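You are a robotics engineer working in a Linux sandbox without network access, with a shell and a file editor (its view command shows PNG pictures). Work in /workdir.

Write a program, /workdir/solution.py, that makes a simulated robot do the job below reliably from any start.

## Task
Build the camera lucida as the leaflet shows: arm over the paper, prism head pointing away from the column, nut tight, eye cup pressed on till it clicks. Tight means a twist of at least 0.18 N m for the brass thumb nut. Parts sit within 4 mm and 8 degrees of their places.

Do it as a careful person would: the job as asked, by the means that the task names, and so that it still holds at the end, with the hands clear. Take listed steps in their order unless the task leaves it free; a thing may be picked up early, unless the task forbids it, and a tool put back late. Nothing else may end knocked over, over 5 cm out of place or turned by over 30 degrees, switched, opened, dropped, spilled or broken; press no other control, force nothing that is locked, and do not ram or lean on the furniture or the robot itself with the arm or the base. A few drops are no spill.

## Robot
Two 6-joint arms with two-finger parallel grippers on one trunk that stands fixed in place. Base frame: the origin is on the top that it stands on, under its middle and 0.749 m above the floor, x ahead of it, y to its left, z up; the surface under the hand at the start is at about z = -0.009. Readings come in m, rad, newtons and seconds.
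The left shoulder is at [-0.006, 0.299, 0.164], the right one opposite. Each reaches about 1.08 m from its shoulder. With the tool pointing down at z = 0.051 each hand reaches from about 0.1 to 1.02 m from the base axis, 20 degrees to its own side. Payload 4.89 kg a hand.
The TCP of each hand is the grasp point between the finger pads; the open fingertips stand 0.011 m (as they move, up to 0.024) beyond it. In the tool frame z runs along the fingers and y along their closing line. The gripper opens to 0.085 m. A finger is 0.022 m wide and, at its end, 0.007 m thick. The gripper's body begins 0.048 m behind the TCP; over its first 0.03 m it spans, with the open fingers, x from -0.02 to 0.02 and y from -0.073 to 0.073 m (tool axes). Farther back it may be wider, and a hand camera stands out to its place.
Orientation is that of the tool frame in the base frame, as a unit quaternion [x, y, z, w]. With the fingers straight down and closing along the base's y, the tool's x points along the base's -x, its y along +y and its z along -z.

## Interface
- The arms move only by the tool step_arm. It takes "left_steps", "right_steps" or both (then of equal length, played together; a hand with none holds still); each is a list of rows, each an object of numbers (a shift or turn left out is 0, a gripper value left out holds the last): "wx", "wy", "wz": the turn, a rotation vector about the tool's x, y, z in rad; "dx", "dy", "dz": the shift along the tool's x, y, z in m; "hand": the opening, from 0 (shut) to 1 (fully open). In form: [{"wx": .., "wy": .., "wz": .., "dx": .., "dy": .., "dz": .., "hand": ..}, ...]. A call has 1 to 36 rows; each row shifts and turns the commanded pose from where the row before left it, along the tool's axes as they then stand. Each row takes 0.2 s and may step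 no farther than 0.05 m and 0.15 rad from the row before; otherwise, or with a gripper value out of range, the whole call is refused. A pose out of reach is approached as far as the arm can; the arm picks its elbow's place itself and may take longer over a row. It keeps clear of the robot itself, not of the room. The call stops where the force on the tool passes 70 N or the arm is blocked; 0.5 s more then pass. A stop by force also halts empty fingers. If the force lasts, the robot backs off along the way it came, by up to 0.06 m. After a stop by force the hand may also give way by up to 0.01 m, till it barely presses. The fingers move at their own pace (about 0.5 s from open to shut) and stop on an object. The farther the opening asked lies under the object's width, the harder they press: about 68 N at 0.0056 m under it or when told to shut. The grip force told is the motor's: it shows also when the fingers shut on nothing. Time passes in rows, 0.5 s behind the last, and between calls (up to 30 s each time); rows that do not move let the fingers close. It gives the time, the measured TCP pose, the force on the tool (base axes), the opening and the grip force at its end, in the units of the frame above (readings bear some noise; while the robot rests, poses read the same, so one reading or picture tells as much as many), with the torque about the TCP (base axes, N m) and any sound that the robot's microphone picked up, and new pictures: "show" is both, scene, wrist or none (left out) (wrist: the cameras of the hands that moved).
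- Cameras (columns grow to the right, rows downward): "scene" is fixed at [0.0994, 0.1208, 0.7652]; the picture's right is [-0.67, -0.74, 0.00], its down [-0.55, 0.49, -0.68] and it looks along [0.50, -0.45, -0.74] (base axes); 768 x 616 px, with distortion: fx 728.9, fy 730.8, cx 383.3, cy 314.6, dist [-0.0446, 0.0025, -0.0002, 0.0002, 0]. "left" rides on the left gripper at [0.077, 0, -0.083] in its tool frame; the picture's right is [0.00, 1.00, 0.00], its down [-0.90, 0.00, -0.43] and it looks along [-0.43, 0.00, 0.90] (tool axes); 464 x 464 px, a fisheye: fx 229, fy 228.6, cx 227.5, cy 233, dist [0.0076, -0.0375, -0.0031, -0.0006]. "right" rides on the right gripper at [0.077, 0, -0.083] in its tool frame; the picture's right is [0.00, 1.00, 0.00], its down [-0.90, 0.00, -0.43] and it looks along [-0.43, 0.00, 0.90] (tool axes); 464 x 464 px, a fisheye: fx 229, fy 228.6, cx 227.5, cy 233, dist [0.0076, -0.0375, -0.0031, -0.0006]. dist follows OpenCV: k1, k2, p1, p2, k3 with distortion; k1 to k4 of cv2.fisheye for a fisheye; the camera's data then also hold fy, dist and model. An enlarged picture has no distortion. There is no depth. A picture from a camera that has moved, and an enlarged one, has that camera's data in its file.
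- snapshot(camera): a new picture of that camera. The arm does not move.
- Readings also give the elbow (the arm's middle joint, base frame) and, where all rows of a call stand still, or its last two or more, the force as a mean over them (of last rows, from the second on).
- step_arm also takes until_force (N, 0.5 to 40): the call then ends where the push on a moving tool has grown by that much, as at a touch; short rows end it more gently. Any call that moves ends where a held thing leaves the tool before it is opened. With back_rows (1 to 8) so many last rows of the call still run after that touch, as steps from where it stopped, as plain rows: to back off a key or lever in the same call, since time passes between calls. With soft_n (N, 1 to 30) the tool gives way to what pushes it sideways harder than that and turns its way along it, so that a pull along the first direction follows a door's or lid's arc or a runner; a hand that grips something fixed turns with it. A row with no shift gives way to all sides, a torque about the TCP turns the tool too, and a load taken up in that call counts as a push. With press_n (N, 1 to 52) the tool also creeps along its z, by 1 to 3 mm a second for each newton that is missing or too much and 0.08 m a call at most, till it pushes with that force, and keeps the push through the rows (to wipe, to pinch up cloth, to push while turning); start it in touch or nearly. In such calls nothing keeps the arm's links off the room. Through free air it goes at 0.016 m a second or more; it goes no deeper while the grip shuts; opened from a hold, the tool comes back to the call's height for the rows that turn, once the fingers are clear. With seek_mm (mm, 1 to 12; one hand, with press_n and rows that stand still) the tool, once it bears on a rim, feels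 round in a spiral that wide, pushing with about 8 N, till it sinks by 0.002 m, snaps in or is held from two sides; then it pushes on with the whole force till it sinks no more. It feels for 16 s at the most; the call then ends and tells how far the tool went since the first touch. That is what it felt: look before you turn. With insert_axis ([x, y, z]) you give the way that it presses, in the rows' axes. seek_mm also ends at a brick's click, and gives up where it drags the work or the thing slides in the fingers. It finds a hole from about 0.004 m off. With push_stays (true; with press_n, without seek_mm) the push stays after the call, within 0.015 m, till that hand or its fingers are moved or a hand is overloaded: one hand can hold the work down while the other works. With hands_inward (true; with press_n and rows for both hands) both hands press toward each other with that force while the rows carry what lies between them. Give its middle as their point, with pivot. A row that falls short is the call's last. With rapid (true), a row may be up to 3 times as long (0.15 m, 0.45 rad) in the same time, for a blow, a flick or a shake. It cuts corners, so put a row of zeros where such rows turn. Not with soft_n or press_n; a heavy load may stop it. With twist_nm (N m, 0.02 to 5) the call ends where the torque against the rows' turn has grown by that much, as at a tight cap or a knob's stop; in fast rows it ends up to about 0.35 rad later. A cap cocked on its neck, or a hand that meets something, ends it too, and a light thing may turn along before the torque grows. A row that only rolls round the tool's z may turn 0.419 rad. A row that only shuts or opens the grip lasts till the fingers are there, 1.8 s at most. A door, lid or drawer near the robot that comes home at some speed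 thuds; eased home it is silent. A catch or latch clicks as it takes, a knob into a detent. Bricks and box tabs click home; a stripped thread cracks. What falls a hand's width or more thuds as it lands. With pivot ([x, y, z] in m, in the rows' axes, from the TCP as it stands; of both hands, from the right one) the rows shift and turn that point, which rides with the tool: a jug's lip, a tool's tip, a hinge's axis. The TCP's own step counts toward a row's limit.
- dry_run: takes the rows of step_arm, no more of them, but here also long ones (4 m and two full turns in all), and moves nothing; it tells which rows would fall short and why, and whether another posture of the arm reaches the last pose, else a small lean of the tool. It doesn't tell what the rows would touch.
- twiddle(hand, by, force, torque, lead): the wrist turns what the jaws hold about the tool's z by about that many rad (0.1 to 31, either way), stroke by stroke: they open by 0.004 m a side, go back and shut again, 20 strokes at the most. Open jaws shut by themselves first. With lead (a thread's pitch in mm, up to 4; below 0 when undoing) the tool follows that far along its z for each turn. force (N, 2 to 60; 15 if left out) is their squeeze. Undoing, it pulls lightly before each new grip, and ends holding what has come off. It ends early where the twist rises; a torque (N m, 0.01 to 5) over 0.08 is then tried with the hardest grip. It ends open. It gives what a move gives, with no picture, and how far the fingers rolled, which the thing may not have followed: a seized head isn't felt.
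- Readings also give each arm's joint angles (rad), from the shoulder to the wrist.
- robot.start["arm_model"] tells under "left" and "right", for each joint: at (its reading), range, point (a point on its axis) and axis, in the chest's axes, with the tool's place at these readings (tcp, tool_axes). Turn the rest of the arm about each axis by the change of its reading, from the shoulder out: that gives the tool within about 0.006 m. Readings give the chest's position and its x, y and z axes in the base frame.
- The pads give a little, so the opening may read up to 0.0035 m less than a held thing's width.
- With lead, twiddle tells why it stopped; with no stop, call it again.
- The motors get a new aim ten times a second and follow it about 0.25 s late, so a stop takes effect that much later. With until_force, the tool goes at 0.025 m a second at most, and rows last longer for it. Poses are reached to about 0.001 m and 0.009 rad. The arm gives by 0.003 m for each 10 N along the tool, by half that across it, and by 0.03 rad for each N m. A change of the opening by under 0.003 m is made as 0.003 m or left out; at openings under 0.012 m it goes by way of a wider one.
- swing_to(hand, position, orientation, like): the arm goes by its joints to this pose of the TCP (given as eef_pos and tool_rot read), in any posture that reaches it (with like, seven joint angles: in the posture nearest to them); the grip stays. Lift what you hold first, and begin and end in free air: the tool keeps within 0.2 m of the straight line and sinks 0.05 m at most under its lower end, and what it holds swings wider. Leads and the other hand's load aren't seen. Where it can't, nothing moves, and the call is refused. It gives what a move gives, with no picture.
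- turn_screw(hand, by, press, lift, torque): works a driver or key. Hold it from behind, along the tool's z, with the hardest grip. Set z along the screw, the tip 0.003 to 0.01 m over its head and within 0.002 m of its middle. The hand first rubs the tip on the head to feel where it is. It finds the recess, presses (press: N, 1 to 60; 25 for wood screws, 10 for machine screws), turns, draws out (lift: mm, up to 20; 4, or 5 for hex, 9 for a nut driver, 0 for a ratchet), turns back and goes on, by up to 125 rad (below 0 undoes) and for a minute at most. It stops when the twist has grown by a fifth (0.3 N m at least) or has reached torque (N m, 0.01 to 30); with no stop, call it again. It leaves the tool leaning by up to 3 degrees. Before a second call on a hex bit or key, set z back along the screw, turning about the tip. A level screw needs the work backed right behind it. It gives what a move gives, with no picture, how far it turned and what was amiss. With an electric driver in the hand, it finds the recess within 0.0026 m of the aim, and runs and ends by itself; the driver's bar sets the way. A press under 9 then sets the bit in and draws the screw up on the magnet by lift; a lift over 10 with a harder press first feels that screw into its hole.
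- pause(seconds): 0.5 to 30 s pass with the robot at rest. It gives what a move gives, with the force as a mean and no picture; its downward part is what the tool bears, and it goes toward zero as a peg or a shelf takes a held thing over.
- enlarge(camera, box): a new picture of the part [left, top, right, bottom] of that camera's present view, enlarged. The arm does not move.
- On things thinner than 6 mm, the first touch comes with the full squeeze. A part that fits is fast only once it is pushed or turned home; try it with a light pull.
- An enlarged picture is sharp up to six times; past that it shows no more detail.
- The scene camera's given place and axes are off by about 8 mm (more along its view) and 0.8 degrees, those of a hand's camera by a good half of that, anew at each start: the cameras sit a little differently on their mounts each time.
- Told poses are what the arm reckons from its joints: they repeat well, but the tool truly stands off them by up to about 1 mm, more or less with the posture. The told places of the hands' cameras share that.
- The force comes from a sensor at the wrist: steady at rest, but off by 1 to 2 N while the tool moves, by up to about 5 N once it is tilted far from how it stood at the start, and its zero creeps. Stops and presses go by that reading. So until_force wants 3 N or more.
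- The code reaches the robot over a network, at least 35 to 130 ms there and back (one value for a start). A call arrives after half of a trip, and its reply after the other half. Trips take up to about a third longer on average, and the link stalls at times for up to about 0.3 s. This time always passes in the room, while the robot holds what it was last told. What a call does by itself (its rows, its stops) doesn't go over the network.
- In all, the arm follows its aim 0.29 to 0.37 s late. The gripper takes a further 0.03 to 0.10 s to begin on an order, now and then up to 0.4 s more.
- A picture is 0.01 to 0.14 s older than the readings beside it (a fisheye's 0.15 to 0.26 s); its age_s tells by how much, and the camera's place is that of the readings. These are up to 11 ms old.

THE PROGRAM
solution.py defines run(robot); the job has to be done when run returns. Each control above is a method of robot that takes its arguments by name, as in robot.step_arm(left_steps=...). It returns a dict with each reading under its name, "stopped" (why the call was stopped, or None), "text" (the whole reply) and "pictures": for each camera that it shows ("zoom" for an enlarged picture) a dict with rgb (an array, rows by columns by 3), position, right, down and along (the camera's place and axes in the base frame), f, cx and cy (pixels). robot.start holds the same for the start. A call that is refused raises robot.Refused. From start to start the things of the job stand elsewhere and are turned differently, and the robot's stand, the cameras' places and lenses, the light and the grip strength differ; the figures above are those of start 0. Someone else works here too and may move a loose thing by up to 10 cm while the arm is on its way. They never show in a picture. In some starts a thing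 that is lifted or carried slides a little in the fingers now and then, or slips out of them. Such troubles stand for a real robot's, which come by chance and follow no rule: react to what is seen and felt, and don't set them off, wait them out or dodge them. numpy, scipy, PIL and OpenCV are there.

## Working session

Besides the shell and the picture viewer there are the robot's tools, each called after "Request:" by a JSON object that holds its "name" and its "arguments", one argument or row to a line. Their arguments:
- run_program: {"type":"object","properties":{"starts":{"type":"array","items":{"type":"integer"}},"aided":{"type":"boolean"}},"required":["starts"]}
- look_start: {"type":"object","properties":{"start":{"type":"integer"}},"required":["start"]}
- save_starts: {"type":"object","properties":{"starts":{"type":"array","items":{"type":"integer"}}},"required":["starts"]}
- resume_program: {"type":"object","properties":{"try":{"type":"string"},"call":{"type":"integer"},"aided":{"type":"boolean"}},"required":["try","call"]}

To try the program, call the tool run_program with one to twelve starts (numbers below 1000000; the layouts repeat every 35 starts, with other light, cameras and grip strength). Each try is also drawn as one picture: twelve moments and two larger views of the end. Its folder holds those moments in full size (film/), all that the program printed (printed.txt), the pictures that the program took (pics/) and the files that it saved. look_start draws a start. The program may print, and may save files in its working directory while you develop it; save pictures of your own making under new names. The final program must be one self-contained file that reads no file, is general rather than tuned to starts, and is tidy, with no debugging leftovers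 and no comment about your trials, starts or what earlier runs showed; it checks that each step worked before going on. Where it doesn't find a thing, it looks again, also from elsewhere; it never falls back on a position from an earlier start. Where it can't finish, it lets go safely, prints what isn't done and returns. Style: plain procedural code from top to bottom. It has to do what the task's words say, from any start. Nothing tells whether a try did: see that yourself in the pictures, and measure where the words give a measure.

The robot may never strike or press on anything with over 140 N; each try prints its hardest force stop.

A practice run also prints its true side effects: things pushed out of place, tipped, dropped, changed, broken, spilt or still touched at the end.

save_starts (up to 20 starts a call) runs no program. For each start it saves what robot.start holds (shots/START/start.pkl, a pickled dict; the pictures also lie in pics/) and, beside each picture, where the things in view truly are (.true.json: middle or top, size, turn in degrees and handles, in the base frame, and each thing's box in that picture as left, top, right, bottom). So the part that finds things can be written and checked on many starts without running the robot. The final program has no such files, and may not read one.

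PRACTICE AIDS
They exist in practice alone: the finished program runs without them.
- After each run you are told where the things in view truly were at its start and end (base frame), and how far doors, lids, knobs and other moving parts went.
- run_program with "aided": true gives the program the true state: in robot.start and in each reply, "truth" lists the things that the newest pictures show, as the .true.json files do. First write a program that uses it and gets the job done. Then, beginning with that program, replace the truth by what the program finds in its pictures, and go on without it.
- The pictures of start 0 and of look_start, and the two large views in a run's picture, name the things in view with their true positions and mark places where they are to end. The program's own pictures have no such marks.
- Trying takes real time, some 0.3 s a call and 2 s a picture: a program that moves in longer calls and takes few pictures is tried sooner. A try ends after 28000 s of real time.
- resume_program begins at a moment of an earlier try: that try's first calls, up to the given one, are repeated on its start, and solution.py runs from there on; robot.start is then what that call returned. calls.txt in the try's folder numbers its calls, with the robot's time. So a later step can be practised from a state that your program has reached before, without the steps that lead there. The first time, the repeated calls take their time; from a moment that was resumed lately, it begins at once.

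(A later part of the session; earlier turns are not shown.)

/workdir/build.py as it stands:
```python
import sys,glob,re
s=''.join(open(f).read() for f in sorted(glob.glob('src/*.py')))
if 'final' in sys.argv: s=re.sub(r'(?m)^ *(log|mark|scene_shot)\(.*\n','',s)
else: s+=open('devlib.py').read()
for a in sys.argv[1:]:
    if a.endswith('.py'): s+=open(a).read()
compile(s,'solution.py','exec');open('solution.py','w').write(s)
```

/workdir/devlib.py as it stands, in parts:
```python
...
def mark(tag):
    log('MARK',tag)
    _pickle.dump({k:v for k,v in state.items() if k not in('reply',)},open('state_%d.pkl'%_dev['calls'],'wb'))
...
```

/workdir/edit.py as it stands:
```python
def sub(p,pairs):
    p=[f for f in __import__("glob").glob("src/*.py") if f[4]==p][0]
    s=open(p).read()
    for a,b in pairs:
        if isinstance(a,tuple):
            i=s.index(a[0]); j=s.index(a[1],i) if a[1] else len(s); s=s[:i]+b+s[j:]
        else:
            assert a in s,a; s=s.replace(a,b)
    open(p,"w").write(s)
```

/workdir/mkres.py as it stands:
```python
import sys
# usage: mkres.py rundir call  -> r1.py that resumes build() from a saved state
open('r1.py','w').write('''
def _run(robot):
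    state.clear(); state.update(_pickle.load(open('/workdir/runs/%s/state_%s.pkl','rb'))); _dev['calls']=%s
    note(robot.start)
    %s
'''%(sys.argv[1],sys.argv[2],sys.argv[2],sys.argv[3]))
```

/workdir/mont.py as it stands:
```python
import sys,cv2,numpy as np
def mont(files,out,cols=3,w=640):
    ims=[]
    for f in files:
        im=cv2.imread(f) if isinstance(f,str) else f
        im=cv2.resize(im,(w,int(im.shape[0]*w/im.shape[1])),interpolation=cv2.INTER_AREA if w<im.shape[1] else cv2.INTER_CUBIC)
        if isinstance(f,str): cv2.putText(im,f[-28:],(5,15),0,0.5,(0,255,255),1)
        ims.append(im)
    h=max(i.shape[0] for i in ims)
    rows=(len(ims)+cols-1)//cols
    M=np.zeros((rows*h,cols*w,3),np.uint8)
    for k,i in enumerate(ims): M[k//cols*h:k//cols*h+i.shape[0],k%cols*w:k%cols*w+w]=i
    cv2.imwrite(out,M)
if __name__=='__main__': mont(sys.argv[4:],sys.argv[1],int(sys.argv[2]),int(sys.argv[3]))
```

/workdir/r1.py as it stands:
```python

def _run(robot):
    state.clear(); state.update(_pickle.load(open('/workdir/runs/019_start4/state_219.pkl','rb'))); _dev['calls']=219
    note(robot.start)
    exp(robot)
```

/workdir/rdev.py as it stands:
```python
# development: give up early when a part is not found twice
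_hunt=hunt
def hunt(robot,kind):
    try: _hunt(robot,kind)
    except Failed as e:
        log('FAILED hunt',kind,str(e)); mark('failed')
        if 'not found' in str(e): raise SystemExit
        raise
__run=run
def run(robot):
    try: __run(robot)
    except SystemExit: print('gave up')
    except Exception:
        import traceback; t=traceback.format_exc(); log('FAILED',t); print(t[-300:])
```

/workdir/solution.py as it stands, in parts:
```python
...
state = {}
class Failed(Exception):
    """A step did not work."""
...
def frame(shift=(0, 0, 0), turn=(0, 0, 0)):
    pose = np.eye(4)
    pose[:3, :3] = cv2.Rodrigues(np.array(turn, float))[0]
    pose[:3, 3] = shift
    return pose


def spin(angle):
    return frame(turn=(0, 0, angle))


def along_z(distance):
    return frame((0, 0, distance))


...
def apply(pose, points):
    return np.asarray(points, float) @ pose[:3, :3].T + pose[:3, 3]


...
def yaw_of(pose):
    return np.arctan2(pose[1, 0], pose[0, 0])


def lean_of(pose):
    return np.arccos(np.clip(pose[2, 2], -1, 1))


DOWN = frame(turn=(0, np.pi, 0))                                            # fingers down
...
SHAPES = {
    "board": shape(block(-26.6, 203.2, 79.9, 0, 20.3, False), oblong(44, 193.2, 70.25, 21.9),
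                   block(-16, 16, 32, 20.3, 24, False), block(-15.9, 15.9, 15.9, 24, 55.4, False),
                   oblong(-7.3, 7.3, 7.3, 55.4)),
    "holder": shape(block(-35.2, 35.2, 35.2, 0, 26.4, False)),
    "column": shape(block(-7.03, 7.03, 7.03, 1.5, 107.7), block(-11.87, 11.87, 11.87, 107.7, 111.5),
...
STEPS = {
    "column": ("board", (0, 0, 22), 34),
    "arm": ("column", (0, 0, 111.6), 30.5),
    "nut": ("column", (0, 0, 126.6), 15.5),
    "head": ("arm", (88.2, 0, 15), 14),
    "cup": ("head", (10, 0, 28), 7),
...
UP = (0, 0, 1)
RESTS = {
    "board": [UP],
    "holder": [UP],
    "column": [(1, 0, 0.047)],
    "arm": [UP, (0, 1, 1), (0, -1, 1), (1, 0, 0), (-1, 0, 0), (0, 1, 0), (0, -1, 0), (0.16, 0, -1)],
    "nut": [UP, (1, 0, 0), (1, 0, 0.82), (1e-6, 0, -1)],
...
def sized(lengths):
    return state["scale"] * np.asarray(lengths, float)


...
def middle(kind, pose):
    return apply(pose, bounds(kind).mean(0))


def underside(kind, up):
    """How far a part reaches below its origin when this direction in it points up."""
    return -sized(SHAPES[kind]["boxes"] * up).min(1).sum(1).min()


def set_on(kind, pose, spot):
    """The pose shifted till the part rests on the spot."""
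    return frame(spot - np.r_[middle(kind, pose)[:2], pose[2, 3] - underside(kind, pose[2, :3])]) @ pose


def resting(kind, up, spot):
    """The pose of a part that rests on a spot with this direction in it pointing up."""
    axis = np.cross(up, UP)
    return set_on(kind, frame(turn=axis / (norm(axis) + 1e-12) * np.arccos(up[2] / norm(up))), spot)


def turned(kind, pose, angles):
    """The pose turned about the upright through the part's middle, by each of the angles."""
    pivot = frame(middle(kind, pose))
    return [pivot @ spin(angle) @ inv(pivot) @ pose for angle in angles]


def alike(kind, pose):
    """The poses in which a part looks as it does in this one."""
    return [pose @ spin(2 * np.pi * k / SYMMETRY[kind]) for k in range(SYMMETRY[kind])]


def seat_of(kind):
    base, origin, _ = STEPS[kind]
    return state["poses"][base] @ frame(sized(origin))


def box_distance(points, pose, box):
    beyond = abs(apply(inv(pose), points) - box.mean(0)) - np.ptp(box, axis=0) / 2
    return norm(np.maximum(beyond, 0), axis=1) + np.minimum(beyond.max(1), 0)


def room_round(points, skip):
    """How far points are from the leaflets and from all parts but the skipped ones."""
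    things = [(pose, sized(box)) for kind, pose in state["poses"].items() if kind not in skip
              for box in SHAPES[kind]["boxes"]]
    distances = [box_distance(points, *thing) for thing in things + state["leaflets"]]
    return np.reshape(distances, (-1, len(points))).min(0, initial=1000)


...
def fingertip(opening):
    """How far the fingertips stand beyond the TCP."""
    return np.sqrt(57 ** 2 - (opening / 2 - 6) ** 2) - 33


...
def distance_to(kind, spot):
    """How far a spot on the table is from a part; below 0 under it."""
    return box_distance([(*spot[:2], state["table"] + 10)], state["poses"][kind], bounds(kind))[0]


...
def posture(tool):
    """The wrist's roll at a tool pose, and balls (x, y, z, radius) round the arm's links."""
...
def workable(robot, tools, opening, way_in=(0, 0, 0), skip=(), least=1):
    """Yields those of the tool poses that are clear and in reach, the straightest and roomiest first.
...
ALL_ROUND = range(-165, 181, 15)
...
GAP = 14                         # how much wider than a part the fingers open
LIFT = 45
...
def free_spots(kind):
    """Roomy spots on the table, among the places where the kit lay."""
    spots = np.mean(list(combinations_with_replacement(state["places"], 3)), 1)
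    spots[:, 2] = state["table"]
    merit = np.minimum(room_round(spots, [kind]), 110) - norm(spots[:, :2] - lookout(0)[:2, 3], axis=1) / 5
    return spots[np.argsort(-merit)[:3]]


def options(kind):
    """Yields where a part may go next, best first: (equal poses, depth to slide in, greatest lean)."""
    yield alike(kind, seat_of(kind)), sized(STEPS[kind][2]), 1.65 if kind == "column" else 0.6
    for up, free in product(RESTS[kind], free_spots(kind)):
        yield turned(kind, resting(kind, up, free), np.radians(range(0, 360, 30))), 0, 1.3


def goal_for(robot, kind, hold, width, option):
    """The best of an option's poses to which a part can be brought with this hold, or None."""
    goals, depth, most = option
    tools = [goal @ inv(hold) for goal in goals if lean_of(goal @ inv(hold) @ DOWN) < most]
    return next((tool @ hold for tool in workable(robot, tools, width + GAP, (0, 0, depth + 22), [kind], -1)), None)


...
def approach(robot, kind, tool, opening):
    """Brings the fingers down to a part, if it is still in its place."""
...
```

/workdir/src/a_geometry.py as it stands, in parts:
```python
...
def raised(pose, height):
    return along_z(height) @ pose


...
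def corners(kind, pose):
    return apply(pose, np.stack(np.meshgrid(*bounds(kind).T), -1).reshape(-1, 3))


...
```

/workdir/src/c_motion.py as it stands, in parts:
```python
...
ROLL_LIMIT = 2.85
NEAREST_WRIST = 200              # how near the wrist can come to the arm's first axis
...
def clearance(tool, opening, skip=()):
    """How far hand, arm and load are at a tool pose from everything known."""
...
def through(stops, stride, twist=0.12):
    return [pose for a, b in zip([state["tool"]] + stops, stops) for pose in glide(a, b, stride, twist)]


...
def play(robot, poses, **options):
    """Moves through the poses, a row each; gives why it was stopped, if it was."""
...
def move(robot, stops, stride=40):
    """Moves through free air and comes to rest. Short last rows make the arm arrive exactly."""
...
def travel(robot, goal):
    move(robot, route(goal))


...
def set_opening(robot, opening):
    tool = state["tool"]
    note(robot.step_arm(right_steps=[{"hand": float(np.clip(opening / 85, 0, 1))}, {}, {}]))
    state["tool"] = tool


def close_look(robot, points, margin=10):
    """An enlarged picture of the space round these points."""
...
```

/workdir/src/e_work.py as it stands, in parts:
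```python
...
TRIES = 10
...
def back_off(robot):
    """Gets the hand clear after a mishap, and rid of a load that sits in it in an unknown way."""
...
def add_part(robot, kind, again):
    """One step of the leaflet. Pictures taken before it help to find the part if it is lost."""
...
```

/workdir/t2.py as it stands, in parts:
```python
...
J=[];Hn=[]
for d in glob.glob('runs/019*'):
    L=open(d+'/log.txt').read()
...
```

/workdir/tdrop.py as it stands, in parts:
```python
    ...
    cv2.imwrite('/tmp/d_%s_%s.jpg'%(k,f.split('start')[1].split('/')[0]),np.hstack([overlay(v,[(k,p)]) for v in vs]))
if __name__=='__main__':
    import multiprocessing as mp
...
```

```bash
cd /workdir && cp -r src src_v3 && python3 - <<'EOF'
from edit import sub
sub('e',[
(("# The grips on each part","IN_HAND ="),'''# The grips on each part, the best first: the point between the pads, the turn that brings y onto
# the closing line, and the width there.
ON_SIDES, ON_ENDS, ON_FACES = (0, 0, 0), (0, 0, np.pi / 2), (np.pi / 2, 0, 0)
GRIPS = {
    "column": [((0, 0, 103), ON_SIDES, 24)] + [((0, 0, z), ON_SIDES, 14.1) for z in (64, 78, 50, 92, 34, 18)],
    "arm": [((x, 0, 7.5), *way) for x in (34, 48, 20, 60, 4) for way in ((ON_SIDES, 26), (ON_FACES, 15))],
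    "nut": [((0, 0, 10), ON_SIDES, 26), ((0, 0, 8), ON_FACES, 16.1)],
    "head": [((-2, 0, 13.5), ON_SIDES, 30), ((0, 0, 13.5), ON_ENDS, 44)],
    "cup": [((0, 0, 9), ON_SIDES, 26), ((0, 0, 8.5), ON_FACES, 17)],
}
'''),
(("def grips(","def free_spots"),'''def fits_in_hand(kind, tool, width):
    """Tells whether nothing of a part but the gripped faces meets the fingers or the palm."""
    pads = product(range(-12, 13, 3), (-width / 2 - 1.5, width / 2 + 1.5), fingertip(width) - np.arange(0, 50, 3))
    points = apply(tool, [*pads, (0, 0, -46)])
    return all(box_distance(points, frame(), box).min() > 0 for box in sized(SHAPES[kind]["boxes"]))


def tilts_of(kind, grip, ups):
    """Yields a grip's tool poses, in the part's frame, that suit rests with these directions up.

    The fingertips reach as far past the grip's point as keeps them off the ground in each rest.
    """
    point, turn, width = sized(grip[0]), grip[1], sized(grip[2])
    heights = ups @ point + [underside(kind, up) for up in ups]
    for tilt, flip in product(np.radians(range(0, 360, 15)), (0, np.pi)):
        tool = frame(point, turn) @ frame(turn=(0, tilt, 0)) @ DOWN @ spin(flip)
        x, y, z = (ups @ tool[:3, :3]).T
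        room = (heights - 2 - 11 * abs(x) - (width / 2 + GAP) * abs(y)) / np.maximum(-z, 0.1)
        tool = tool @ along_z(min(6.5, *room) - fingertip(width))
        if abs(y).max() < 0.75 and z.max() < 0.1 and room.min() > -6 and fits_in_hand(kind, tool, width):
            yield tool


'''),
(("    for up, free in product(RESTS[kind], free_spots(kind)):","def goal_for"),'''    for up in RESTS[kind] + [state["poses"][kind][2, :3]]:
        yield [pose for free in free_spots(kind) for pose in turned(kind, resting(kind, up, free), ALL_ROUND)], 0, 1.3


'''),
("TRIES = 10\n","TRIES = 10\nALL_ROUND = np.radians(range(0, 360, 30))\n"),
("set_on(kind, state[\"tool\"] @ state[\"hold\"], free), np.radians(range(0, 360, 30)))","set_on(kind, state[\"tool\"] @ state[\"hold\"], free), ALL_ROUND)"),
(("def plan(","def see_hold"),'''def plan(robot, kind):
    """Chooses a grip with which a part can be brought to its seat, or else to a handier rest.

    Gives the tool's pose, the part's width there and the opening to come with.
    """
    for option, gap, grip in product(options(kind), (GAP, GAP / 2), GRIPS[kind]):
        goal, width = option[0][0], sized(grip[2])
        ways = [(pose @ tool, pose) for pose in alike(kind, state["poses"][kind])
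                for tool in tilts_of(kind, grip, np.array([pose[2, :3], goal[2, :3]]))
                if lean_of(goal @ tool @ DOWN) < option[2]]
        for tool in workable(robot, [way[0] for way in ways], width + gap, (0, 0, LIFT), [kind], 0.5):
            pose = next(way[1] for way in ways if way[0] is tool)
            if goal_for(robot, kind, inv(tool) @ pose, width, option) is not None:
                log("plan", kind, "depth", option[1], "up", goal[2, :3], "grip", grip[0], "width", width, gap, "tool", tool, "roll", posture(tool)[0])
                state["poses"][kind] = pose
                return tool, width, width + gap
    raise Failed("there is no way to grip it")


'''),
("""    tool, width = plan(robot, kind)
    approach(robot, kind, tool, width + GAP)""","""    tool, width, opening = plan(robot, kind)
    approach(robot, kind, tool, opening)"""),
])
EOF
python3 build.py rdev.py
cat > tplan.py <<'EOF'
import sys,pickle,time,glob,copy
exec(open('solution.py').read())
def log(*a,**k): pass
def reachable(robot,stops):
    robot.n+=1
    return all(norm(np.array(posture(t)[1][3][:3])-state['base'])<800 for t in stops)
def route(goal): return [goal]
class R: n=0
def simulate(kind,show=False):
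    out=[];r=R()
    for i in range(6):
        t0=time.time()
        try: tool,width,op=plan(r,kind)
        except Failed: return out+['NOGRIP']
        hold=inv(tool)@state['poses'][kind]
        for option in options(kind):
            goal=goal_for(r,kind,hold,width,option)
            if goal is not None: break
        out.append('w%d/%d p%d,%d L%d>%d %s %.0fs'%(width,op-width+.1,*inv(hold@frame())[[0,2],3],np.degrees(lean_of(tool@DOWN)),np.degrees(lean_of(goal@inv(hold)@DOWN)),'SEAT' if option[1] else goal[2,:3].round(1)+0,time.time()-t0))
        if option[1]: return out
        if goal[2,2]>0.6: goal=set_on(kind,frame(goal[:3,3])@spin(yaw_of(goal)),np.r_[middle(kind,goal)[:2],state['table']])
        state['poses'][kind]=goal
    return out+['LOOP']
if __name__=='__main__':
  if len(sys.argv)==1:
    for f,kind in (('runs/022_start5/state_178.pkl','arm'),('runs/022_start14/state_131.pkl','column')):
        state.clear(); state.update(pickle.load(open(f,'rb')))
        print(simulate(kind))
  else:
    kind=sys.argv[1];rng=np.random.default_rng(int(sys.argv[3]) if len(sys.argv)>3 else 0)
    sts=[]
    for d in glob.glob('runs/019*')+glob.glob('runs/02[2-9]*'):
        for f in sorted(glob.glob(d+'/state_*.pkl'),key=lambda f:int(f.split('_')[-1][:-4])):
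            s=pickle.load(open(f,'rb'))
            if 'places' in s and len(s['built'])==list(STEPS).index(kind) and not s['held']: sts.append((d,s));break
    from collections import Counter
    c=Counter()
    for n in range(int(sys.argv[2])):
        d,s=sts[n%len(sts)];state.clear();state.update(copy.deepcopy(s))
        a,b=middle(kind,state['poses'][kind]),seat_of(kind)[:3,3]
        rests={'arm':[UP,(0,1,0),(0,-1,0),(.16,0,-1),(.05,.81,-.57),(.05,-.81,-.57)],'nut':[UP,(1,0,0),(1e-6,0,-1),(1,0,.82)]}.get(kind,RESTS[kind])
        up=rests[rng.integers(len(rests))]
        while True:
            p=a+rng.random()*(b-a)+rng.normal(0,35,3);p[2]=state['table']
            if distance_to('board',p)<-5:p[2]+=sized(21)
            pose=turned(kind,resting(kind,np.array(up)/norm(up),p),[rng.random()*6.28])[0]
            pts=apply(pose,sized(np.vstack(SHAPES[kind]['edges'])[:,:3]))
            if room_round(pts,[kind]).min()>-.3:break
        state['poses'][kind]=pose
        out=simulate(kind);c[out[-1] if out[-1] in('NOGRIP','LOOP') else len(out)]+=1
        if '-v' in sys.argv or out[-1] in('NOGRIP','LOOP') or len(out)>3: print(n,d[5:],up,(inv(s['poses']['board'])@pose)[:3,3].round(),'room %.0f'%room_round(pts+(0,0,8),[kind]).min(),' | '.join(out))
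    print(kind,c)
EOF
python3 tplan.py; (time python3 tplan.py column 14 0 -v) 2>&1 | cut -c1-200
```

```text
['w13/7 p55,6 L34>45 [0.  0.7 0.7] 0s', 'w24/14 p37,27 L14>15 SEAT 0s']
['w23/14 p17,99 L2>90 SEAT 0s']
0 019_start5 (1, 0, 0.047) [-136.  -94.    7.] room -0 w13/7 p17,46 L2>89 SEAT 1s
1 019_start9 (1, 0, 0.047) [49.  7. 26.] room 9 w22/14 p17,94 L2>89 SEAT 0s
2 019_start6 (1, 0, 0.047) [  -6. -135.    7.] room 14 w22/14 p-16,101 L12>75 SEAT 0s
3 019_start7 (1, 0, 0.047) [-41.  73.   7.] room 8 w13/7 p-16,79 L42>45 SEAT 0s
4 019_start10 (1, 0, 0.047) [ 66. -27.  27.] room 9 w23/14 p-16,103 L12>75 SEAT 0s
5 019_start4 (1, 0, 0.047) [ 284. -112.    7.] room 59 w23/14 p-17,100 L2>90 SEAT 0s
6 019_start11 (1, 0, 0.047) [-48.  40.   6.] room 4 NOGRIP
7 019_start3 (1, 0, 0.047) [ 132. -101.   26.] room 9 w22/14 p17,96 L2>89 SEAT 0s
8 022_start8 (1, 0, 0.047) [-105. -108.    7.] room 4 w13/14 p17,89 L2>89 SEAT 0s
9 022_start12 (1, 0, 0.047) [-240.  -32.    7.] room 40 w22/14 p-17,97 L2>90 SEAT 0s
10 022_start5 (1, 0, 0.047) [ 50. -31.  26.] room 7 w22/14 p-16,100 L12>75 SEAT 0s
11 022_start6 (1, 0, 0.047) [  43. -187.    7.] room 3 w13/14 p17,60 L2>89 SEAT 0s
12 022_start1 (1, 0, 0.047) [  62. -100.   27.] room 10 w23/14 p-16,104 L12>75 SEAT 0s
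13 022_start13 (1, 0, 0.047) [-154.   61.    7.] room 17 w22/14 p-16,101 L12>75 SEAT 0s
column Counter({1: 13, 'NOGRIP': 1})

real	0m3.479s
user	0m3.631s
sys	0m0.044s
```

```bash
cd /workdir && python3 - <<'EOF'
from edit import sub
sub('e',[
(("# The grips on each part","IN_HAND ="),'''# The grips on each part, the best first: the point between the pads, the turn that brings y onto
# the closing line, the width there, and the greatest tilt about that line, in degrees.
SIDES, ENDS, FACES = (0, 0, 0), (0, 0, np.pi / 2), (np.pi / 2, 0, 0)
GRIPS = {
    "column": [((0, 0, 103), SIDES, 24, 15), *[((0, 0, z), SIDES, 14.1, 135) for z in (64, 78, 50, 92, 34, 14)],
               ((0, 0, 109), SIDES, 24, 135)],
    "arm": [((x, 0, 7.5), turn, width, 180) for x in (34, 48, 20, 60, 4, 82) for turn, width in ((SIDES, 26), (FACES, 15))],
    "nut": [((0, 0, 10), SIDES, 26, 180), ((0, 0, 8), FACES, 16.1, 180)],
    "head": [((-2, 0, 13.5), SIDES, 30, 180), ((0, 0, 13.5), ENDS, 44, 180), ((-11, 0, 13.5), FACES, 27, 180)],
    "cup": [((0, 0, 9), SIDES, 26, 180), ((0, 0, 8.5), FACES, 17, 180)],
}
'''),
("""    point, turn, width = sized(grip[0]), grip[1], sized(grip[2])
""","""    point, turn, width, most = sized(grip[0]), grip[1], sized(grip[2]), grip[3]
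"""),
("np.radians(range(0, 360, 15)), (0, np.pi)","np.radians(range(-most, most + 1, 15)), (0, np.pi)"),
(("        ways = [(pose @ tool, pose)","            if goal_for(robot, kind, inv(tool)"),'''        ways = [(pose, tool) for pose in alike(kind, state["poses"][kind])
                for tool in tilts_of(kind, grip, np.array([pose[2, :3], goal[2, :3]]))
                if lean_of(goal @ tool @ DOWN) < option[2]]
        costs = [awkwardness(pose @ tool, width + gap, (0, 0, LIFT), [kind], 0.5) + 5 * lean_of(goal @ tool @ DOWN) ** 2
                 for pose, tool in ways]
        for pose, tool in cheapest(ways, costs):
'''),
("""            if goal_for(robot, kind, inv(tool) @ pose, width, option) is not None:
""","""            if (reachable(robot, route(raised(pose @ tool, LIFT)) + [pose @ tool])
                    and goal_for(robot, kind, inv(tool), width, option) is not None):
"""),
(""""tool", tool, "roll", posture(tool)[0])""",""""tool", pose @ tool, "roll", posture(pose @ tool)[0])"""),
("return tool, width, width + gap","return pose @ tool, width, width + gap"),
])
sub('c',[(("def workable(","def eased"),'''def awkwardness(tool, opening, way_in, skip, least):
    """How leaned, rolled and cramped a tool pose is; infinite if it has less than the least room.

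    way_in is the shift from it to where the hand comes from.
    """
    roll, balls = posture(tool)
    if abs(roll) > ROLL_LIMIT or norm(balls[0][:2] - state["base"][:2]) < NEAREST_WRIST:
        return np.inf
    room = min(clearance(frame(k * np.array(way_in)) @ tool, opening, skip) for k in (0, 0.5, 1))
    lean = lean_of(tool @ DOWN)
    return 3 * lean + 5 * lean ** 2 + abs(roll) + 30 / (min(room, 30) + 1) if room > least else np.inf


def cheapest(items, costs):
    return [items[index] for index in np.argsort(costs)[:30] if costs[index] < np.inf]


def workable(robot, tools, opening, way_in=(0, 0, 0), skip=(), least=1):
    """Yields those of the tool poses that are clear and in reach, the least awkward first."""
    for tool in cheapest(tools, [awkwardness(tool, opening, way_in, skip, least) for tool in tools]):
        if reachable(robot, route(frame(way_in) @ tool) + [tool]):
            yield tool


''')])
EOF
python3 build.py rdev.py
python3 tplan.py; (python3 tplan.py column 100 > /tmp/c.txt; python3 tplan.py nut 60 > /tmp/n.txt ) & (python3 tplan.py arm 100 > /tmp/a.txt;python3 tplan.py head 100 > /tmp/h.txt;python3 tplan.py cup 60 > /tmp/u.txt); wait; cat /tmp/{c,a,n,h,u}.txt | cut -c1-170
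```

```text
['w13/14 p76,6 L34>45 [0.  0.7 0.7] 0s', 'w24/14 p37,27 L14>15 SEAT 0s']
['w13/14 p-17,85 L27>60 SEAT 0s']
6 019_start11 (1, 0, 0.047) [-48.  40.   6.] room 4 NOGRIP
80 019_start5 (1, 0, 0.047) [-40. -64.   7.] room 7 NOGRIP
81 019_start9 (1, 0, 0.047) [209.  26.   6.] room 2 NOGRIP
column Counter({1: 90, 2: 7, 'NOGRIP': 3})
9 022_start12 (0, 0, 1) [-49. -82.  -0.] room 12 NOGRIP
12 022_start1 (0.05, 0.81, -0.57) [-37. -88.  18.] room 3 NOGRIP
35 019_start4 (0.16, 0, -1) [68.  7. 37.] room 9 w25/14 p48,-1 L50>30 [1. 0. 0.] 0s | w25/14 p52,26 L44>45 [0. 0. 1.] 0s | w25/14 p33,25 L0>0 [0. 0. 1.] 0s | w25/14 p33,2
48 019_start7 (0.05, -0.81, -0.57) [-70.  11.  20.] room 13 NOGRIP
50 019_start4 (0.16, 0, -1) [350.  44.  16.] room 69 w25/14 p45,-4 L35>45 [1. 0. 0.] 0s | w25/14 p52,26 L44>45 [0. 0. 1.] 0s | w25/14 p33,25 L0>0 [0. 0. 1.] 0s | w25/14 p
80 019_start4 (0.16, 0, -1) [ 59. -41.  37.] room 9 w25/14 p48,-1 L50>30 [1. 0. 0.] 0s | w25/14 p52,26 L44>45 [0. 0. 1.] 0s | w25/14 p33,25 L0>0 [0. 0. 1.] 0s | w25/14 p3
85 022_start5 (0.05, -0.81, -0.57) [-49. -91.  16.] room 6 NOGRIP
arm Counter({2: 76, 1: 15, 'NOGRIP': 4, 'LOOP': 3, 3: 2})
16 019_start11 (1, 0, 0.82) [-50.  -3.   5.] room 6 w24/14 p20,9 L39>0 [1. 0. 0.] 1s | w24/14 p17,9 L0>0 [1. 0. 0.] 1s | w24/14 p17,9 L0>0 [1. 0. 0.] 1s | w24/14 p17,9 L0
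41 019_start3 (1e-06, 0, -1) [-120. -117.   14.] room 42 w24/14 p20,-11 L45>45 [1. 0. 0.] 1s | w24/14 p17,9 L0>0 [1. 0. 0.] 1s | w24/14 p-24,23 L36>59 [0. 0. 1.] 0s | w24
52 019_start11 (1, 0, 0) [  0. -58.  31.] room 8 w24/14 p16,4 L15>15 [1. 0. 0.] 1s | w24/14 p17,9 L0>0 [1. 0. 0.] 1s | w24/14 p17,9 L0>0 [1. 0. 0.] 1s | w24/14 p17,9 L0>0
nut Counter({1: 26, 3: 19, 2: 12, 'LOOP': 2, 4: 1})
0 019_start9 (0.29, 0, -1) [ 45. -10.  49.] room 3 NOGRIP
53 019_start3 (1, 0, 0) [-82. -68.  19.] room 34 w28/14 p15,12 L0>0 [1. 0. 0.] 0s | w28/14 p15,12 L0>0 [1. 0. 0.] 0s | w28/14 p15,12 L0>0 [1. 0. 0.] 0s | w28/14 p15,12 L0
63 019_start4 (0, 1, 0) [ 55. -20.  35.] room 8 w43/14 p0,-3 L75>21 [ 0.3  0.  -1. ] 0s | w29/14 p9,1 L28>45 [1. 0. 0.] 0s | w29/14 p11,26 L44>44 [0. 0. 1.] 0s | w29/14 p
65 019_start3 (0, 1, 0) [-66. -17.  12.] room 9 w41/14 p0,8 L15>15 [0. 1. 0.] 0s | w25/14 p-18,12 L29>60 [-1.  0.  0.] 0s | w28/14 p-18,12 L0>0 [-1.  0.  0.] 0s | w28/14 
70 022_start13 (0, -1, 0) [223. -69.  13.] room 4 NOGRIP
72 019_start9 (0, 1, 0) [-42. -25.  13.] room 2 NOGRIP
74 019_start10 (-1, 0, 0) [  25. -255.   22.] room 88 w28/14 p-18,12 L0>0 [-1.  0.  0.] 0s | w28/14 p-18,12 L0>0 [-1.  0.  0.] 0s | w28/14 p-18,12 L0>0 [-1.  0.  0.] 0s |
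99 019_start4 (-1, 0, 0) [50. 38. 42.] room 9 w29/14 p-16,4 L30>30 [-1.  0.  0.] 0s | w29/14 p-18,13 L0>0 [-1.  0.  0.] 0s | w29/14 p-18,13 L0>0 [-1.  0.  0.] 0s | w29/14
head Counter({1: 46, 3: 26, 2: 20, 'LOOP': 4, 'NOGRIP': 3, 4: 1})
10 022_start13 (1, 0, 0.09) [56. 17. 31.] room 9 NOGRIP
32 022_start6 (1, 0, 0.09) [34. 96. 12.] room 16 w24/14 p22,2 L30>20 [1.  0.  0.1] 0s | w24/14 p17,8 L5>5 [1.  0.  0.1] 0s | w24/14 p17,8 L5>5 [1.  0.  0.1] 1s | w24/14 p
37 019_start7 (1, 0, 0.09) [29. 32. 33.] room 10 NOGRIP
cup Counter({1: 26, 3: 21, 2: 10, 'NOGRIP': 2, 'LOOP': 1})
```

```bash
cd /workdir && python3 - <<'EOF'
from edit import sub
sub('e',[
("    for option, gap, grip in product(options(kind), (GAP, GAP / 2), GRIPS[kind]):",
 "    for (gap, least), option, grip in product((ROOMY, CRAMPED), state[\"options\"], GRIPS[kind]):"),
("(0, 0, LIFT), [kind], 0.5) + 5","(0, 0, LIFT), [kind], least) + 5"),
("GAP = 14                         # how much wider than a part the fingers open\n",
 "GAP = 14                         # how much wider than a part the fingers open to let it go\n"
 "ROOMY, CRAMPED = (10, 0.5), (4, -4)      # the same when they come to it, and the least room round them\n"),
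(("def options(","def goal_for"),'''def options(kind):
    """Yields where a part may go next, best first: (equal poses, depth to slide in, greatest lean).

    A rest that is no better than the present one is offered turned away from it, so that the next grip differs.
    """
    pose = state["poses"][kind]
    yield alike(kind, seat_of(kind)), sized(STEPS[kind][2]), 1.65 if kind == "column" else 0.82
    for up in RESTS[kind]:
        if max(way[2, :3] @ up for way in alike(kind, pose)) > 0.97 * norm(up):
            break
        yield [goal for free in free_spots(kind) for goal in turned(kind, resting(kind, up, free), ALL_ROUND)], 0, 1.3
    for angles in (ALL_ROUND[3:6], ALL_ROUND):
        yield [goal for free in free_spots(kind) for goal in turned(kind, set_on(kind, pose, free), angles)], 0, 1.3


'''),
("""    tool, width, opening = plan(robot, kind)
""","""    state["options"] = list(options(kind))
    tool, width, opening = plan(robot, kind)
"""),
])
EOF
grep -n "options" src/e_work.py
```

```text
54:def options(kind):
81:    for (gap, least), option, grip in product((ROOMY, CRAMPED), state["options"], GRIPS[kind]):
138:    state["options"] = list(options(kind))
214:    for option in options(kind):
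```

```bash
cd /workdir && python3 - <<'EOF'
from edit import sub
sub('e',[
('state["options"], GRIPS','options(kind), GRIPS'),
('''    state["options"] = list(options(kind))
''',''),
(("def feel(","    view = close_look(robot, corners(kind, pose), 20)\n    seen, quality"),'''def feel(robot, *stops, force):
    """Goes slowly through the stops; tells whether a touch ended that."""
    return bool(play(robot, through(list(stops), 4.5) + 2 * [stops[-1]], until_force=force))


def approach(robot, kind, tool, opening):
    """Brings the fingers down to a part, if it is still in its place, the last bit along themselves."""
    pose, near = state["poses"][kind], tool @ along_z(-DRAW)
    set_opening(robot, opening)
    travel(robot, raised(near, max(LIFT + tool[2, 3], corners(kind, pose)[:, 2].max() + 35) - near[2, 3]))
'''),
("if feel(robot, tool, 10):","if feel(robot, near, tool, force=10):"),
('feel(robot, raised(state["tool"], -40), 5)','feel(robot, raised(state["tool"], -40), force=5)'),
('''    move(robot, [raised(state["tool"], 30) @ along_z(-30)], 20)''','''    near = state["tool"] @ along_z(-DRAW)
    move(robot, [near, raised(near, 35)], 20)'''),
])
sub('c',[("""    room = min(clearance(frame(k * np.array(way_in)) @ tool, opening, skip) for k in (0, 0.5, 1))
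""","""    stations = [tool @ along_z(-DRAW)] + [frame(k * np.array(way_in)) @ tool for k in (0, 0.5, 1)]
    room = min(clearance(station, opening, skip) for station in stations)
"""),
('ROW_KEYS = (','DRAW = 24                        # how far the fingers move along themselves to and from a part\nROW_KEYS = (')])
EOF
python3 build.py rdev.py
cat > mc.sh <<'EOF'
(python3 tplan.py column 200 > /tmp/c.txt; python3 tplan.py nut 100 > /tmp/n.txt ) & (python3 tplan.py arm 200 > /tmp/a.txt;python3 tplan.py head 200 > /tmp/h.txt;python3 tplan.py cup 100 > /tmp/u.txt); wait; cat /tmp/{c,a,n,h,u}.txt | cut -c1-200
EOF
python3 tplan.py; time bash mc.sh
```

```text
['w13/10 p38,6 L36>46 [0.  0.7 0.7] 0s', 'w24/10 p31,25 L0>0 SEAT 0s']
['w13/10 p-17,85 L27>60 SEAT 0s']
column Counter({1: 178, 2: 22})
12 022_start1 (0.05, 0.81, -0.57) [-37. -88.  18.] room 3 NOGRIP
35 019_start4 (0.16, 0, -1) [68.  7. 37.] room 9 w25/10 p45,-4 L35>45 [1. 0. 0.] 0s | w25/10 p52,26 L44>45 [0. 0. 1.] 0s | w25/10 p33,25 L0>0 [0. 0. 1.] 0s | w25/10 p33,25 L0>0 SEAT 0s
50 019_start4 (0.16, 0, -1) [350.  44.  16.] room 69 w25/10 p45,-4 L35>45 [1. 0. 0.] 0s | w25/10 p52,26 L44>45 [0. 0. 1.] 0s | w25/10 p33,25 L0>0 [0. 0. 1.] 0s | w25/10 p33,25 L0>0 SEAT 0s
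80 019_start4 (0.16, 0, -1) [ 59. -41.  37.] room 9 w25/10 p45,-4 L35>45 [1. 0. 0.] 0s | w25/10 p52,26 L44>45 [0. 0. 1.] 0s | w25/10 p33,25 L0>0 [0. 0. 1.] 0s | w25/10 p33,25 L0>0 SEAT 0s
arm Counter({2: 158, 1: 36, 4: 3, 3: 2, 'NOGRIP': 1})
41 019_start3 (1e-06, 0, -1) [-120. -117.   14.] room 42 w24/10 p20,-11 L45>45 [1. 0. 0.] 1s | w24/10 p17,9 L0>0 [1. 0. 0.] 1s | w24/10 p-24,23 L36>59 [0. 0. 1.] 1s | w24/10 p0,26 L0>0 SEAT 1s
nut Counter({1: 54, 2: 36, 3: 9, 4: 1})
0 019_start9 (0.29, 0, -1) [ 45. -10.  49.] room 3 NOGRIP
63 019_start4 (0, 1, 0) [ 55. -20.  35.] room 8 NOGRIP
72 019_start9 (0, 1, 0) [-42. -25.  13.] room 2 NOGRIP
136 019_start11 (0, 1, 0) [ 78. -92.  13.] room 0 NOGRIP
161 019_start3 (0.29, 0, -1) [-108. -109.   28.] room 49 w28/10 p10,0 L28>45 [1. 0. 0.] 0s | w28/10 p15,12 L0>0 [1. 0. 0.] 0s | w28/10 p16,23 L29>59 [0. 0. 1.] 0s | w28/10 p-1,29 L0>1 SEAT 0s
183 019_start4 (1, 0, 0) [-44.  53.  21.] room 1 NOGRIP
head Counter({1: 104, 2: 61, 3: 29, 'NOGRIP': 5, 4: 1})
cup Counter({1: 55, 2: 43, 3: 2})
real	2m29.957s
user	4m9.661s
sys	0m1.341s
```

```bash
cd /workdir && cat >> rdev.py <<'EOF'
def cont(robot, only=True):
    first=1
    for step in STEPS:
        if step in state['built']: continue
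        for attempt in range(first,TRIES):
            try:
                if attempt: back_off(robot)
                add_part(robot, step, attempt); break
            except (Failed, robot.Refused) as trouble:
                print(f"{step}: {trouble}"); log("FAILED", step, str(trouble), state["tool"]); mark("failed")
        else: return
        first=0; print('done',step); mark('done '+step)
        if only: return
EOF
python3 mkres.py 022_start5 178 "cont(robot)"; python3 build.py r1.py rdev.py
```

```text
(no output)
```

Request:
{"name": "resume_program", "arguments": {
  "try": "022_start5",
  "call": 178,
  "aided": true
}}

```text
start 5: the program ran to its end; ended at 971 s after 245 calls; force stops 0; side effects: none; picture: runs/023_start5/film.png
truly, at the start (base frame, m): lucida board middle [0.47, -0.448, 0.018], turned 174.0 degrees; brass column middle [0.664, -0.481, 0.064], turned 157.0 degrees; prism arm middle [0.62, -0.331, 0.005], turned 12.0 degrees; prism head middle [0.509, -0.324, 0.008], turned 88.0 degrees; brass thumb nut middle [0.627, -0.403, -0.001], turned 18.0 degrees; eye cup middle [0.25, -0.338, 0.0], turned 24.0 degrees; leaflet middle [0.414, -0.695, 0.119], turned 163.0 degrees; column holder middle [0.664, -0.481, 0.005], turned 157.0 degrees; grid pane middle [0.844, -0.51, 0.053], turned -100.0 degrees; pane holder middle [0.842, -0.509, 0.004], turned 170.0 degrees; black thumb nut middle [0.831, -0.366, -0.001], turned 170.0 degrees
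truly, at the end (base frame, m): lucida board middle [0.47, -0.448, 0.018], turned 174.0 degrees; brass column middle [0.551, -0.457, 0.079], turned 174.0 degrees; prism arm middle [0.513, -0.452, 0.13], turned 174.0 degrees; prism head middle [0.506, -0.308, 0.008], turned 99.0 degrees; brass thumb nut middle [0.627, -0.403, -0.001], turned 18.0 degrees; eye cup middle [0.25, -0.338, 0.0], turned 24.0 degrees; column holder middle [0.664, -0.481, 0.005], turned 157.0 degrees; leaflet middle [0.414, -0.695, 0.119], turned 163.0 degrees; grid pane middle [0.844, -0.51, 0.053], turned -100.0 degrees; black thumb nut middle [0.831, -0.366, -0.001], turned 170.0 degrees; pane holder middle [0.842, -0.509, 0.004], turned 170.0 degrees; black thumb nut middle [0.894, -0.386, -0.001], turned 170.0 degrees
arm: it slipped out of the fingers
arm: it did not go all the way down
done arm
```

```bash
cd /workdir && W=210 ./lg 023_start5 "plan|hold|down|seek|slip|FAIL|hunt|seated" 60; python3 mkres.py 022_start14 131 "cont(robot)"; python3 build.py r1.py rdev.py
```

```text
c191 t413 seated? arm <-15.84 -121.35 -108.15|5.7 55.7 173.1>v 
c193 t413 plan arm depth 0 up [0.00 0.71 0.71] grip [82 0 7.50] width 13.99 10 tool <649.54 -375.41 31.04|7.0 32.7 167.4>v roll -0.21 
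c199 t429 hold arm 0.92 0.92 opening 14.10 53.60 change <-0.73 -0.15 1.39|2.0 -0.0 0.1>  #3
c201 t432 hold arm 0.89 0.89 opening 14.10 53.40 change <0.44 0.07 -0.28|-1.0 -0.0 -0.0>  #4
c204 t438 hold arm 0.90 0.90 opening 14.10 53.80 change <0.73 -0.26 -0.05|-1.0 0.0 -0.1>  #5
c206 t439 hold arm 0.93 0.93 opening 14.10 54.10 change <0.04 -0.12 0.02|-0.1 0.0 -0.3>  #6
c207 t441 down 11.63 <0.25 6.12 10.33|2.3 0.6 -0.4> [-4.10 0.70 -0.20] 
c235 t506 hunt arm [536.22 -360.09 -7.10] 0.86 <512.00 -348.99 4.95|2.1 -87.9 2.1>  #8
c261 t595 seated? arm <51.27 -102.86 -113.25|-8.2 81.8 -171.8>v 
c263 t595 plan arm depth 0 up [0.00 0.71 0.71] grip [34 0 7.50] width 13.99 10 tool <543.85 -354.91 33.83|0.1 0.2 -177.9>v roll -0.18 
c270 t615 hold arm 0.93 0.93 opening 14.10 33.70 change <1.08 0.13 -0.94|-0.7 -0.0 0.0>  #14
c272 t617 hold arm 0.90 0.90 opening 14.10 33.70 change <-0.62 -0.02 0.24|0.7 -0.0 -0.1>  #15
c275 t622 hold arm 0.81 0.78 opening 14.10 33.90 change <0.22 -0.06 -0.27|-4.3 0.0 -0.1>  #16
c277 t624 hold arm 0.90 0.80 opening 14.10 34.10 change <0.08 0.06 -0.16|4.2 0.0 0.2>  #17
c278 t626 down 5.02 <-0.29 3.82 3.29|-0.2 0.2 -4.2> [-3.70 0.10 1.70] 
c306 t693 hunt arm [597.82 -313.88 -7.10] 0.92 <583.65 -315.83 -6.92|-0.1 0.1 -5.1>  #19
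c332 t782 seated? arm <-17.64 -143.20 -125.67|0.2 0.1 -179.2> 
c335 t782 plan arm depth 28.44 up [-0.00 0.00 1.00] grip [34 0 7.50] width 24.24 10 tool <620.80 -319.16 20.68|-14.6 1.3 175.0>v roll 0.02 
c342 t802 hold arm 0.84 0.84 opening 24.30 52.90 change <0.05 0.40 1.34|-1.4 0.0 0.6>  #25
c343 t803 slip {'stopped': 'stopped in row 6 (right hand): the held thing left the tool; the commanded pose is now the measured one', 'contact_force': [-0.2, -0.3, -1.8], 'wrist_torque': [0.06, 0.04, -0.01], 'g
c343 t803 FAILED arm it slipped out of the fingers <620.90 -319.90 65.30|-14.5 1.7 175.0>v 
c355 t829 seated? arm <-19.27 -136.08 -125.94|0.2 0.4 -173.8> 
c358 t829 plan arm depth 28.44 up [-0.00 0.00 1.00] grip [34 0 7.50] width 24.24 10 tool <621.86 -323.01 20.40|-14.7 0.2 -179.5>v roll -0.07 
c364 t847 hold arm 0.90 0.90 opening 24.30 52.30 change <0.13 0.24 1.04|-1.2 0.0 0.3>  #28
c366 t849 hold arm 0.86 0.86 opening 24.30 52.60 change <0.08 0.05 0.23|-0.7 0.0 0.1>  #29
c370 t862 hold arm 0.82 0.82 opening 24.30 52.50 change <0.84 0.00 -1.82|-0.2 -0.0 -0.2>  #30
c373 t864 hold arm 0.81 0.81 opening 24.30 52.90 change <0.07 0.07 -0.24|0.2 -0.0 -0.0>  #32
c374 t868 down 13.68 <-0.21 0.25 13.68|0.8 0.1 0.2> [-0.60 -0.90 2.10] 
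c375 t870 seek {} 13.67 <-0.28 0.54 13.67|0.9 -0.2 0.2> {'contact_force': [-0.6, 0.1, 8.7], 'mean force': [-0.94, -0.64, 8.01], 'wrist_torque': [0.09, -0.23, 0.05], 'gripper_width': 0.0243, 'grip_force': 52.5} 
c376 t877 seek {'seek_mm': 3} 3.14 <2.23 -0.32 3.14|-0.9 -0.3 -0.6> {'stopped': 'stopped in row 10 (right hand): it sank and bears again, or is held from two sides; the commanded pose is now the measured one', 
c376 t877 FAILED arm it did not go all the way down <511.80 -451.50 148.60|15.8 -2.2 -5.8>v 
c379 t880 hold arm 0.82 0.82 opening 24.30 51.90 change <-0.10 -0.01 0.25|-0.2 -0.0 -0.0>  #33
c398 t920 hold arm 0.81 0.81 opening 24.30 52.10 change <0.05 0.05 -0.12|0.2 -0.0 -0.1>  #37
c401 t922 hold arm 0.89 0.89 opening 24.30 53.10 change <0.13 -0.00 0.11|-0.5 -0.0 -0.1>  #39
c402 t925 down 13.79 <-0.40 0.12 13.79|-0.5 0.2 0.1> [0.50 0.60 2.20] 
c403 t928 seek {} 13.69 <-0.12 0.22 13.69|-0.1 0.1 0.0> {'contact_force': [-0.8, -0.4, 9.3], 'mean force': [-0.83, 0.05, 8.14], 'wrist_torque': [0.05, -0.23, 0.03], 'gripper_width': 0.0243, 'grip_force': 52.8} 
c404 t936 seek {'seek_mm': 3} 0.34 <2.97 -0.27 0.31|-2.6 -0.3 -0.7> {'stopped': 'stopped in row 10 (right hand): it sank and bears again, or is held from two sides; the commanded pose is now the measured one', 
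c423 t971 seated? arm <-0.12 -0.09 0.38|1.6 -0.1 0.3> 
```

Request:
{"name": "resume_program", "arguments": {
  "try": "022_start14",
  "call": 131,
  "aided": true
}}

```text
start 14: the program ran to its end; ended at 539 s after 129 calls; force stops 0; side effects: none; picture: runs/024_start14/film.png
truly, at the start (base frame, m): lucida board middle [0.476, -0.392, 0.024], turned 15.0 degrees; brass column middle [0.721, -0.472, 0.072], turned 168.0 degrees; prism arm middle [0.691, -0.36, 0.011], turned 78.0 degrees; prism head middle [0.471, -0.203, 0.014], turned -111.0 degrees; brass thumb nut middle [0.405, -0.203, 0.005], turned 72.0 degrees; eye cup middle [0.29, -0.23, 0.006], turned -102.0 degrees; leaflet middle [0.569, -0.679, 0.137], turned 170.0 degrees; column holder middle [0.721, -0.472, 0.011], turned 168.0 degrees
truly, at the end (base frame, m): lucida board middle [0.474, -0.391, 0.024], turned 14.0 degrees; brass column middle [0.392, -0.411, 0.087], turned 104.0 degrees; prism arm middle [0.69, -0.359, 0.011], turned 78.0 degrees; prism head middle [0.471, -0.203, 0.014], turned -111.0 degrees; brass thumb nut middle [0.405, -0.203, 0.005], turned 72.0 degrees; eye cup middle [0.29, -0.23, 0.006], turned -102.0 degrees; leaflet middle [0.569, -0.679, 0.137], turned 170.0 degrees; column holder middle [0.721, -0.472, 0.011], turned 168.0 degrees
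column: the board has moved
column: the board has moved
column: the board has moved
column: the board has moved
done column
```

```bash
cd /workdir && W=210 ./lg 024_start14 "plan|hold|down|seek|slip|FAIL|hunt|seated|board" 60
```

```text
c144 t292 seated? column <313.26 -72.29 -13.01|-61.7 -28.2 -61.7> 
c146 t292 plan column depth 32.95 up [-0.00 -0.00 1.00] grip [0 0 78] width 13.66 10 tool <653.06 -458.96 26.39|19.8 18.4 -136.2>v roll -1.20 
c153 t311 hold column 0.88 0.88 opening 13.70 57.50 change <0.25 0.32 -0.21|0.6 -0.0 -0.0>  #3
c155 t313 hold column 0.91 0.91 opening 13.70 57.50 change <-0.15 0.02 0.33|-0.0 0.0 0.0>  #4
c158 t320 hold column 0.90 0.90 opening 13.70 57.80 change <-2.58 -0.01 2.26|0.2 0.0 -0.3>  #5
c159 t320 board check 0.00 [0.00 0.00]  #6
c159 t320 FAILED column the board has moved <411.52 -409.23 159.86|-56.5 -12.9 -164.4>v 
c162 t324 hold column 0.90 0.90 opening 13.70 57.60 change <-0.10 0.07 0.05|-0.3 0.0 -0.0>  #7
c165 t329 spot board 0.97 <392.71 -414.84 -2.77|0.0 0.0 15.4>  #8
c174 t352 examine board 0.97 <393.63 -413.84 -2.49|0.1 0.1 15.4> change <1.15 0.73 0.28|0.1 0.0 0.0>  #9
c178 t362 hold column 0.89 0.89 opening 13.70 57.10 change <-0.70 0.01 1.12|0.8 -0.0 -0.1>  #10
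c179 t362 board check 0.00 [0.00 0.00]  #11
c179 t362 FAILED column the board has moved <411.81 -409.09 163.71|-56.4 -13.4 -165.9>v 
c182 t366 hold column 0.92 0.92 opening 13.70 56.90 change <-0.07 0.01 -0.00|-0.3 -0.0 0.0>  #12
c185 t371 spot board 0.97 <392.74 -414.75 -2.81|0.0 0.0 15.4>  #13
c194 t394 examine board 0.97 <393.35 -413.73 -2.73|0.1 0.1 15.4> change <0.87 0.82 0.09|0.1 0.1 0.0>  #14
c198 t404 hold column 0.93 0.93 opening 13.70 56.30 change <-1.08 0.01 1.81|2.3 0.0 -0.0>  #15
c199 t404 board check 0.00 [0.00 0.00]  #16
c199 t404 FAILED column the board has moved <412.13 -408.34 164.92|-56.3 -13.2 -165.8>v 
c202 t407 hold column 0.92 0.92 opening 13.70 56.10 change <-0.04 -0.00 0.08|0.1 0.0 0.0>  #17
c205 t413 spot board 0.98 <392.74 -414.74 -2.82|0.0 0.0 15.4>  #18
c214 t436 examine board 0.97 <393.41 -413.84 -2.89|0.1 0.1 15.4> change <0.88 0.69 -0.07|0.1 0.1 0.0>  #19
c218 t445 hold column 0.92 0.92 opening 13.70 56.10 change <-0.64 0.01 0.73|1.8 -0.0 -0.1>  #20
c219 t445 board check 0.00 [0.00 -0.00]  #21
c219 t445 FAILED column the board has moved <413.60 -408.90 166.36|-54.1 -12.9 -166.0>v 
c222 t449 hold column 0.91 0.91 opening 13.70 56.20 change <-0.08 0.02 0.19|0.2 -0.0 0.0>  #22
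c225 t454 spot board 0.98 <392.51 -414.70 -2.83|0.0 0.0 15.4>  #23
c234 t477 examine board 0.96 <393.28 -413.81 -2.87|0.1 0.1 15.4> change <0.98 0.65 -0.04|0.1 0.0 -0.0>  #24
c238 t486 hold column 0.88 0.75 opening 13.70 55.80 change <-1.30 0.02 1.35|3.1 0.0 0.0>  #25
c239 t486 board check 0.81 [-0.38 -0.10]  #26
c241 t489 hold column 0.85 0.85 opening 13.70 56.60 change <-0.05 0.01 0.09|-0.0 -0.0 0.0>  #27
c242 t491 down 30.60 <-0.70 -0.67 30.60|0.1 0.1 0.2> [0.40 0.60 -2.30] 
c243 t494 seek {} 6.30 <-0.72 -0.60 6.30|0.1 0.1 0.2> {'contact_force': [0.4, 0.2, -1.6], 'mean force': [0.81, 0.37, -1.96], 'wrist_torque': [-0.06, 0.05, 0.0], 'gripper_width': 0.0137, 'grip_force': 56.1} 
c244 t512 seek {'seek_mm': 3} -0.51 <1.61 -3.14 -0.51|-0.6 0.2 -1.6> {'contact_force': [0.6, 5.5, 7.5], 'mean force': [0.74, 0.43, 5.45], 'wrist_torque': [0.11, 0.29, -0.07], 'gripper_width': 0.0137, 'grip_forc
c260 t539 examine board 0.93 <391.83 -410.78 -3.49|0.3 0.1 14.0> change <-0.59 3.31 -0.62|0.1 -0.0 -1.5>  #29
c260 t539 seated? column <-0.11 -0.05 1.19|-0.2 -0.1 0.0> 
```

```bash
cd /workdir && for d in runs/019* runs/022*; do echo -n "$d: "; grep -E " down | seek " $d/log.txt | grep -v FAILED | awk '{if($3=="down")printf " | %s",$4; else printf " S"}'; echo; done; python3 mont.py /tmp/m.jpg 4 450 runs/023_start5/o0{29,30,39,05}.jpg runs/024_start14/o0{05,06,26,27}.jpg
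```

```text
runs/019_start10:  | -0.89 | 0.73 | 6.18 | 0.51 | -0.32
runs/019_start11:  | -0.43 | -0.34 | 5.78 | -0.78 | 0.62
runs/019_start3:  | -0.89 | -1.43 | 3.94 | -1.07 | 0.43
runs/019_start4:  | -0.75 | -0.87 | 6.18 | -1.10 | 0.22
runs/019_start5:  | -0.23 | 7.73 | 8.24 | 8.47 | 8.03 | 9.39 | 8.13 | 7.88 | 7.60 | 8.09 | 7.23 | 7.63 | 8.36 | 7.29 | 9.11 | 8.51 | 7.53 | 8.59 | 2.09
runs/019_start6:  | 2.32 | -1.35
runs/019_start7:  | -0.19 | 0.30 | 6.84 | 12.08 S | 0.74
runs/019_start9:  | -1.21 | 12.74 S S | 6.42 | 0.22
runs/022_start0:  | 0.63 | -0.18 | 5.37 | 10.31 S | -0.10
runs/022_start1:  | -0.12 | -0.25 | 5.61 | -1.14 | 0.30
runs/022_start12:  | 0.57 | -0.20 | 5.41 | 0.08 | 1.00
runs/022_start13:  | 0.17 | 1.06 | 5.33 | 0.22 | 0.16
runs/022_start14: 
runs/022_start5:  | 0.51
runs/022_start6:  | -0.09 | 0.39 | 5.09 | 0.46 | 1.37
runs/022_start8:  | 0.57 | 1.04 | 4.69 | -0.31 | 1.14
```

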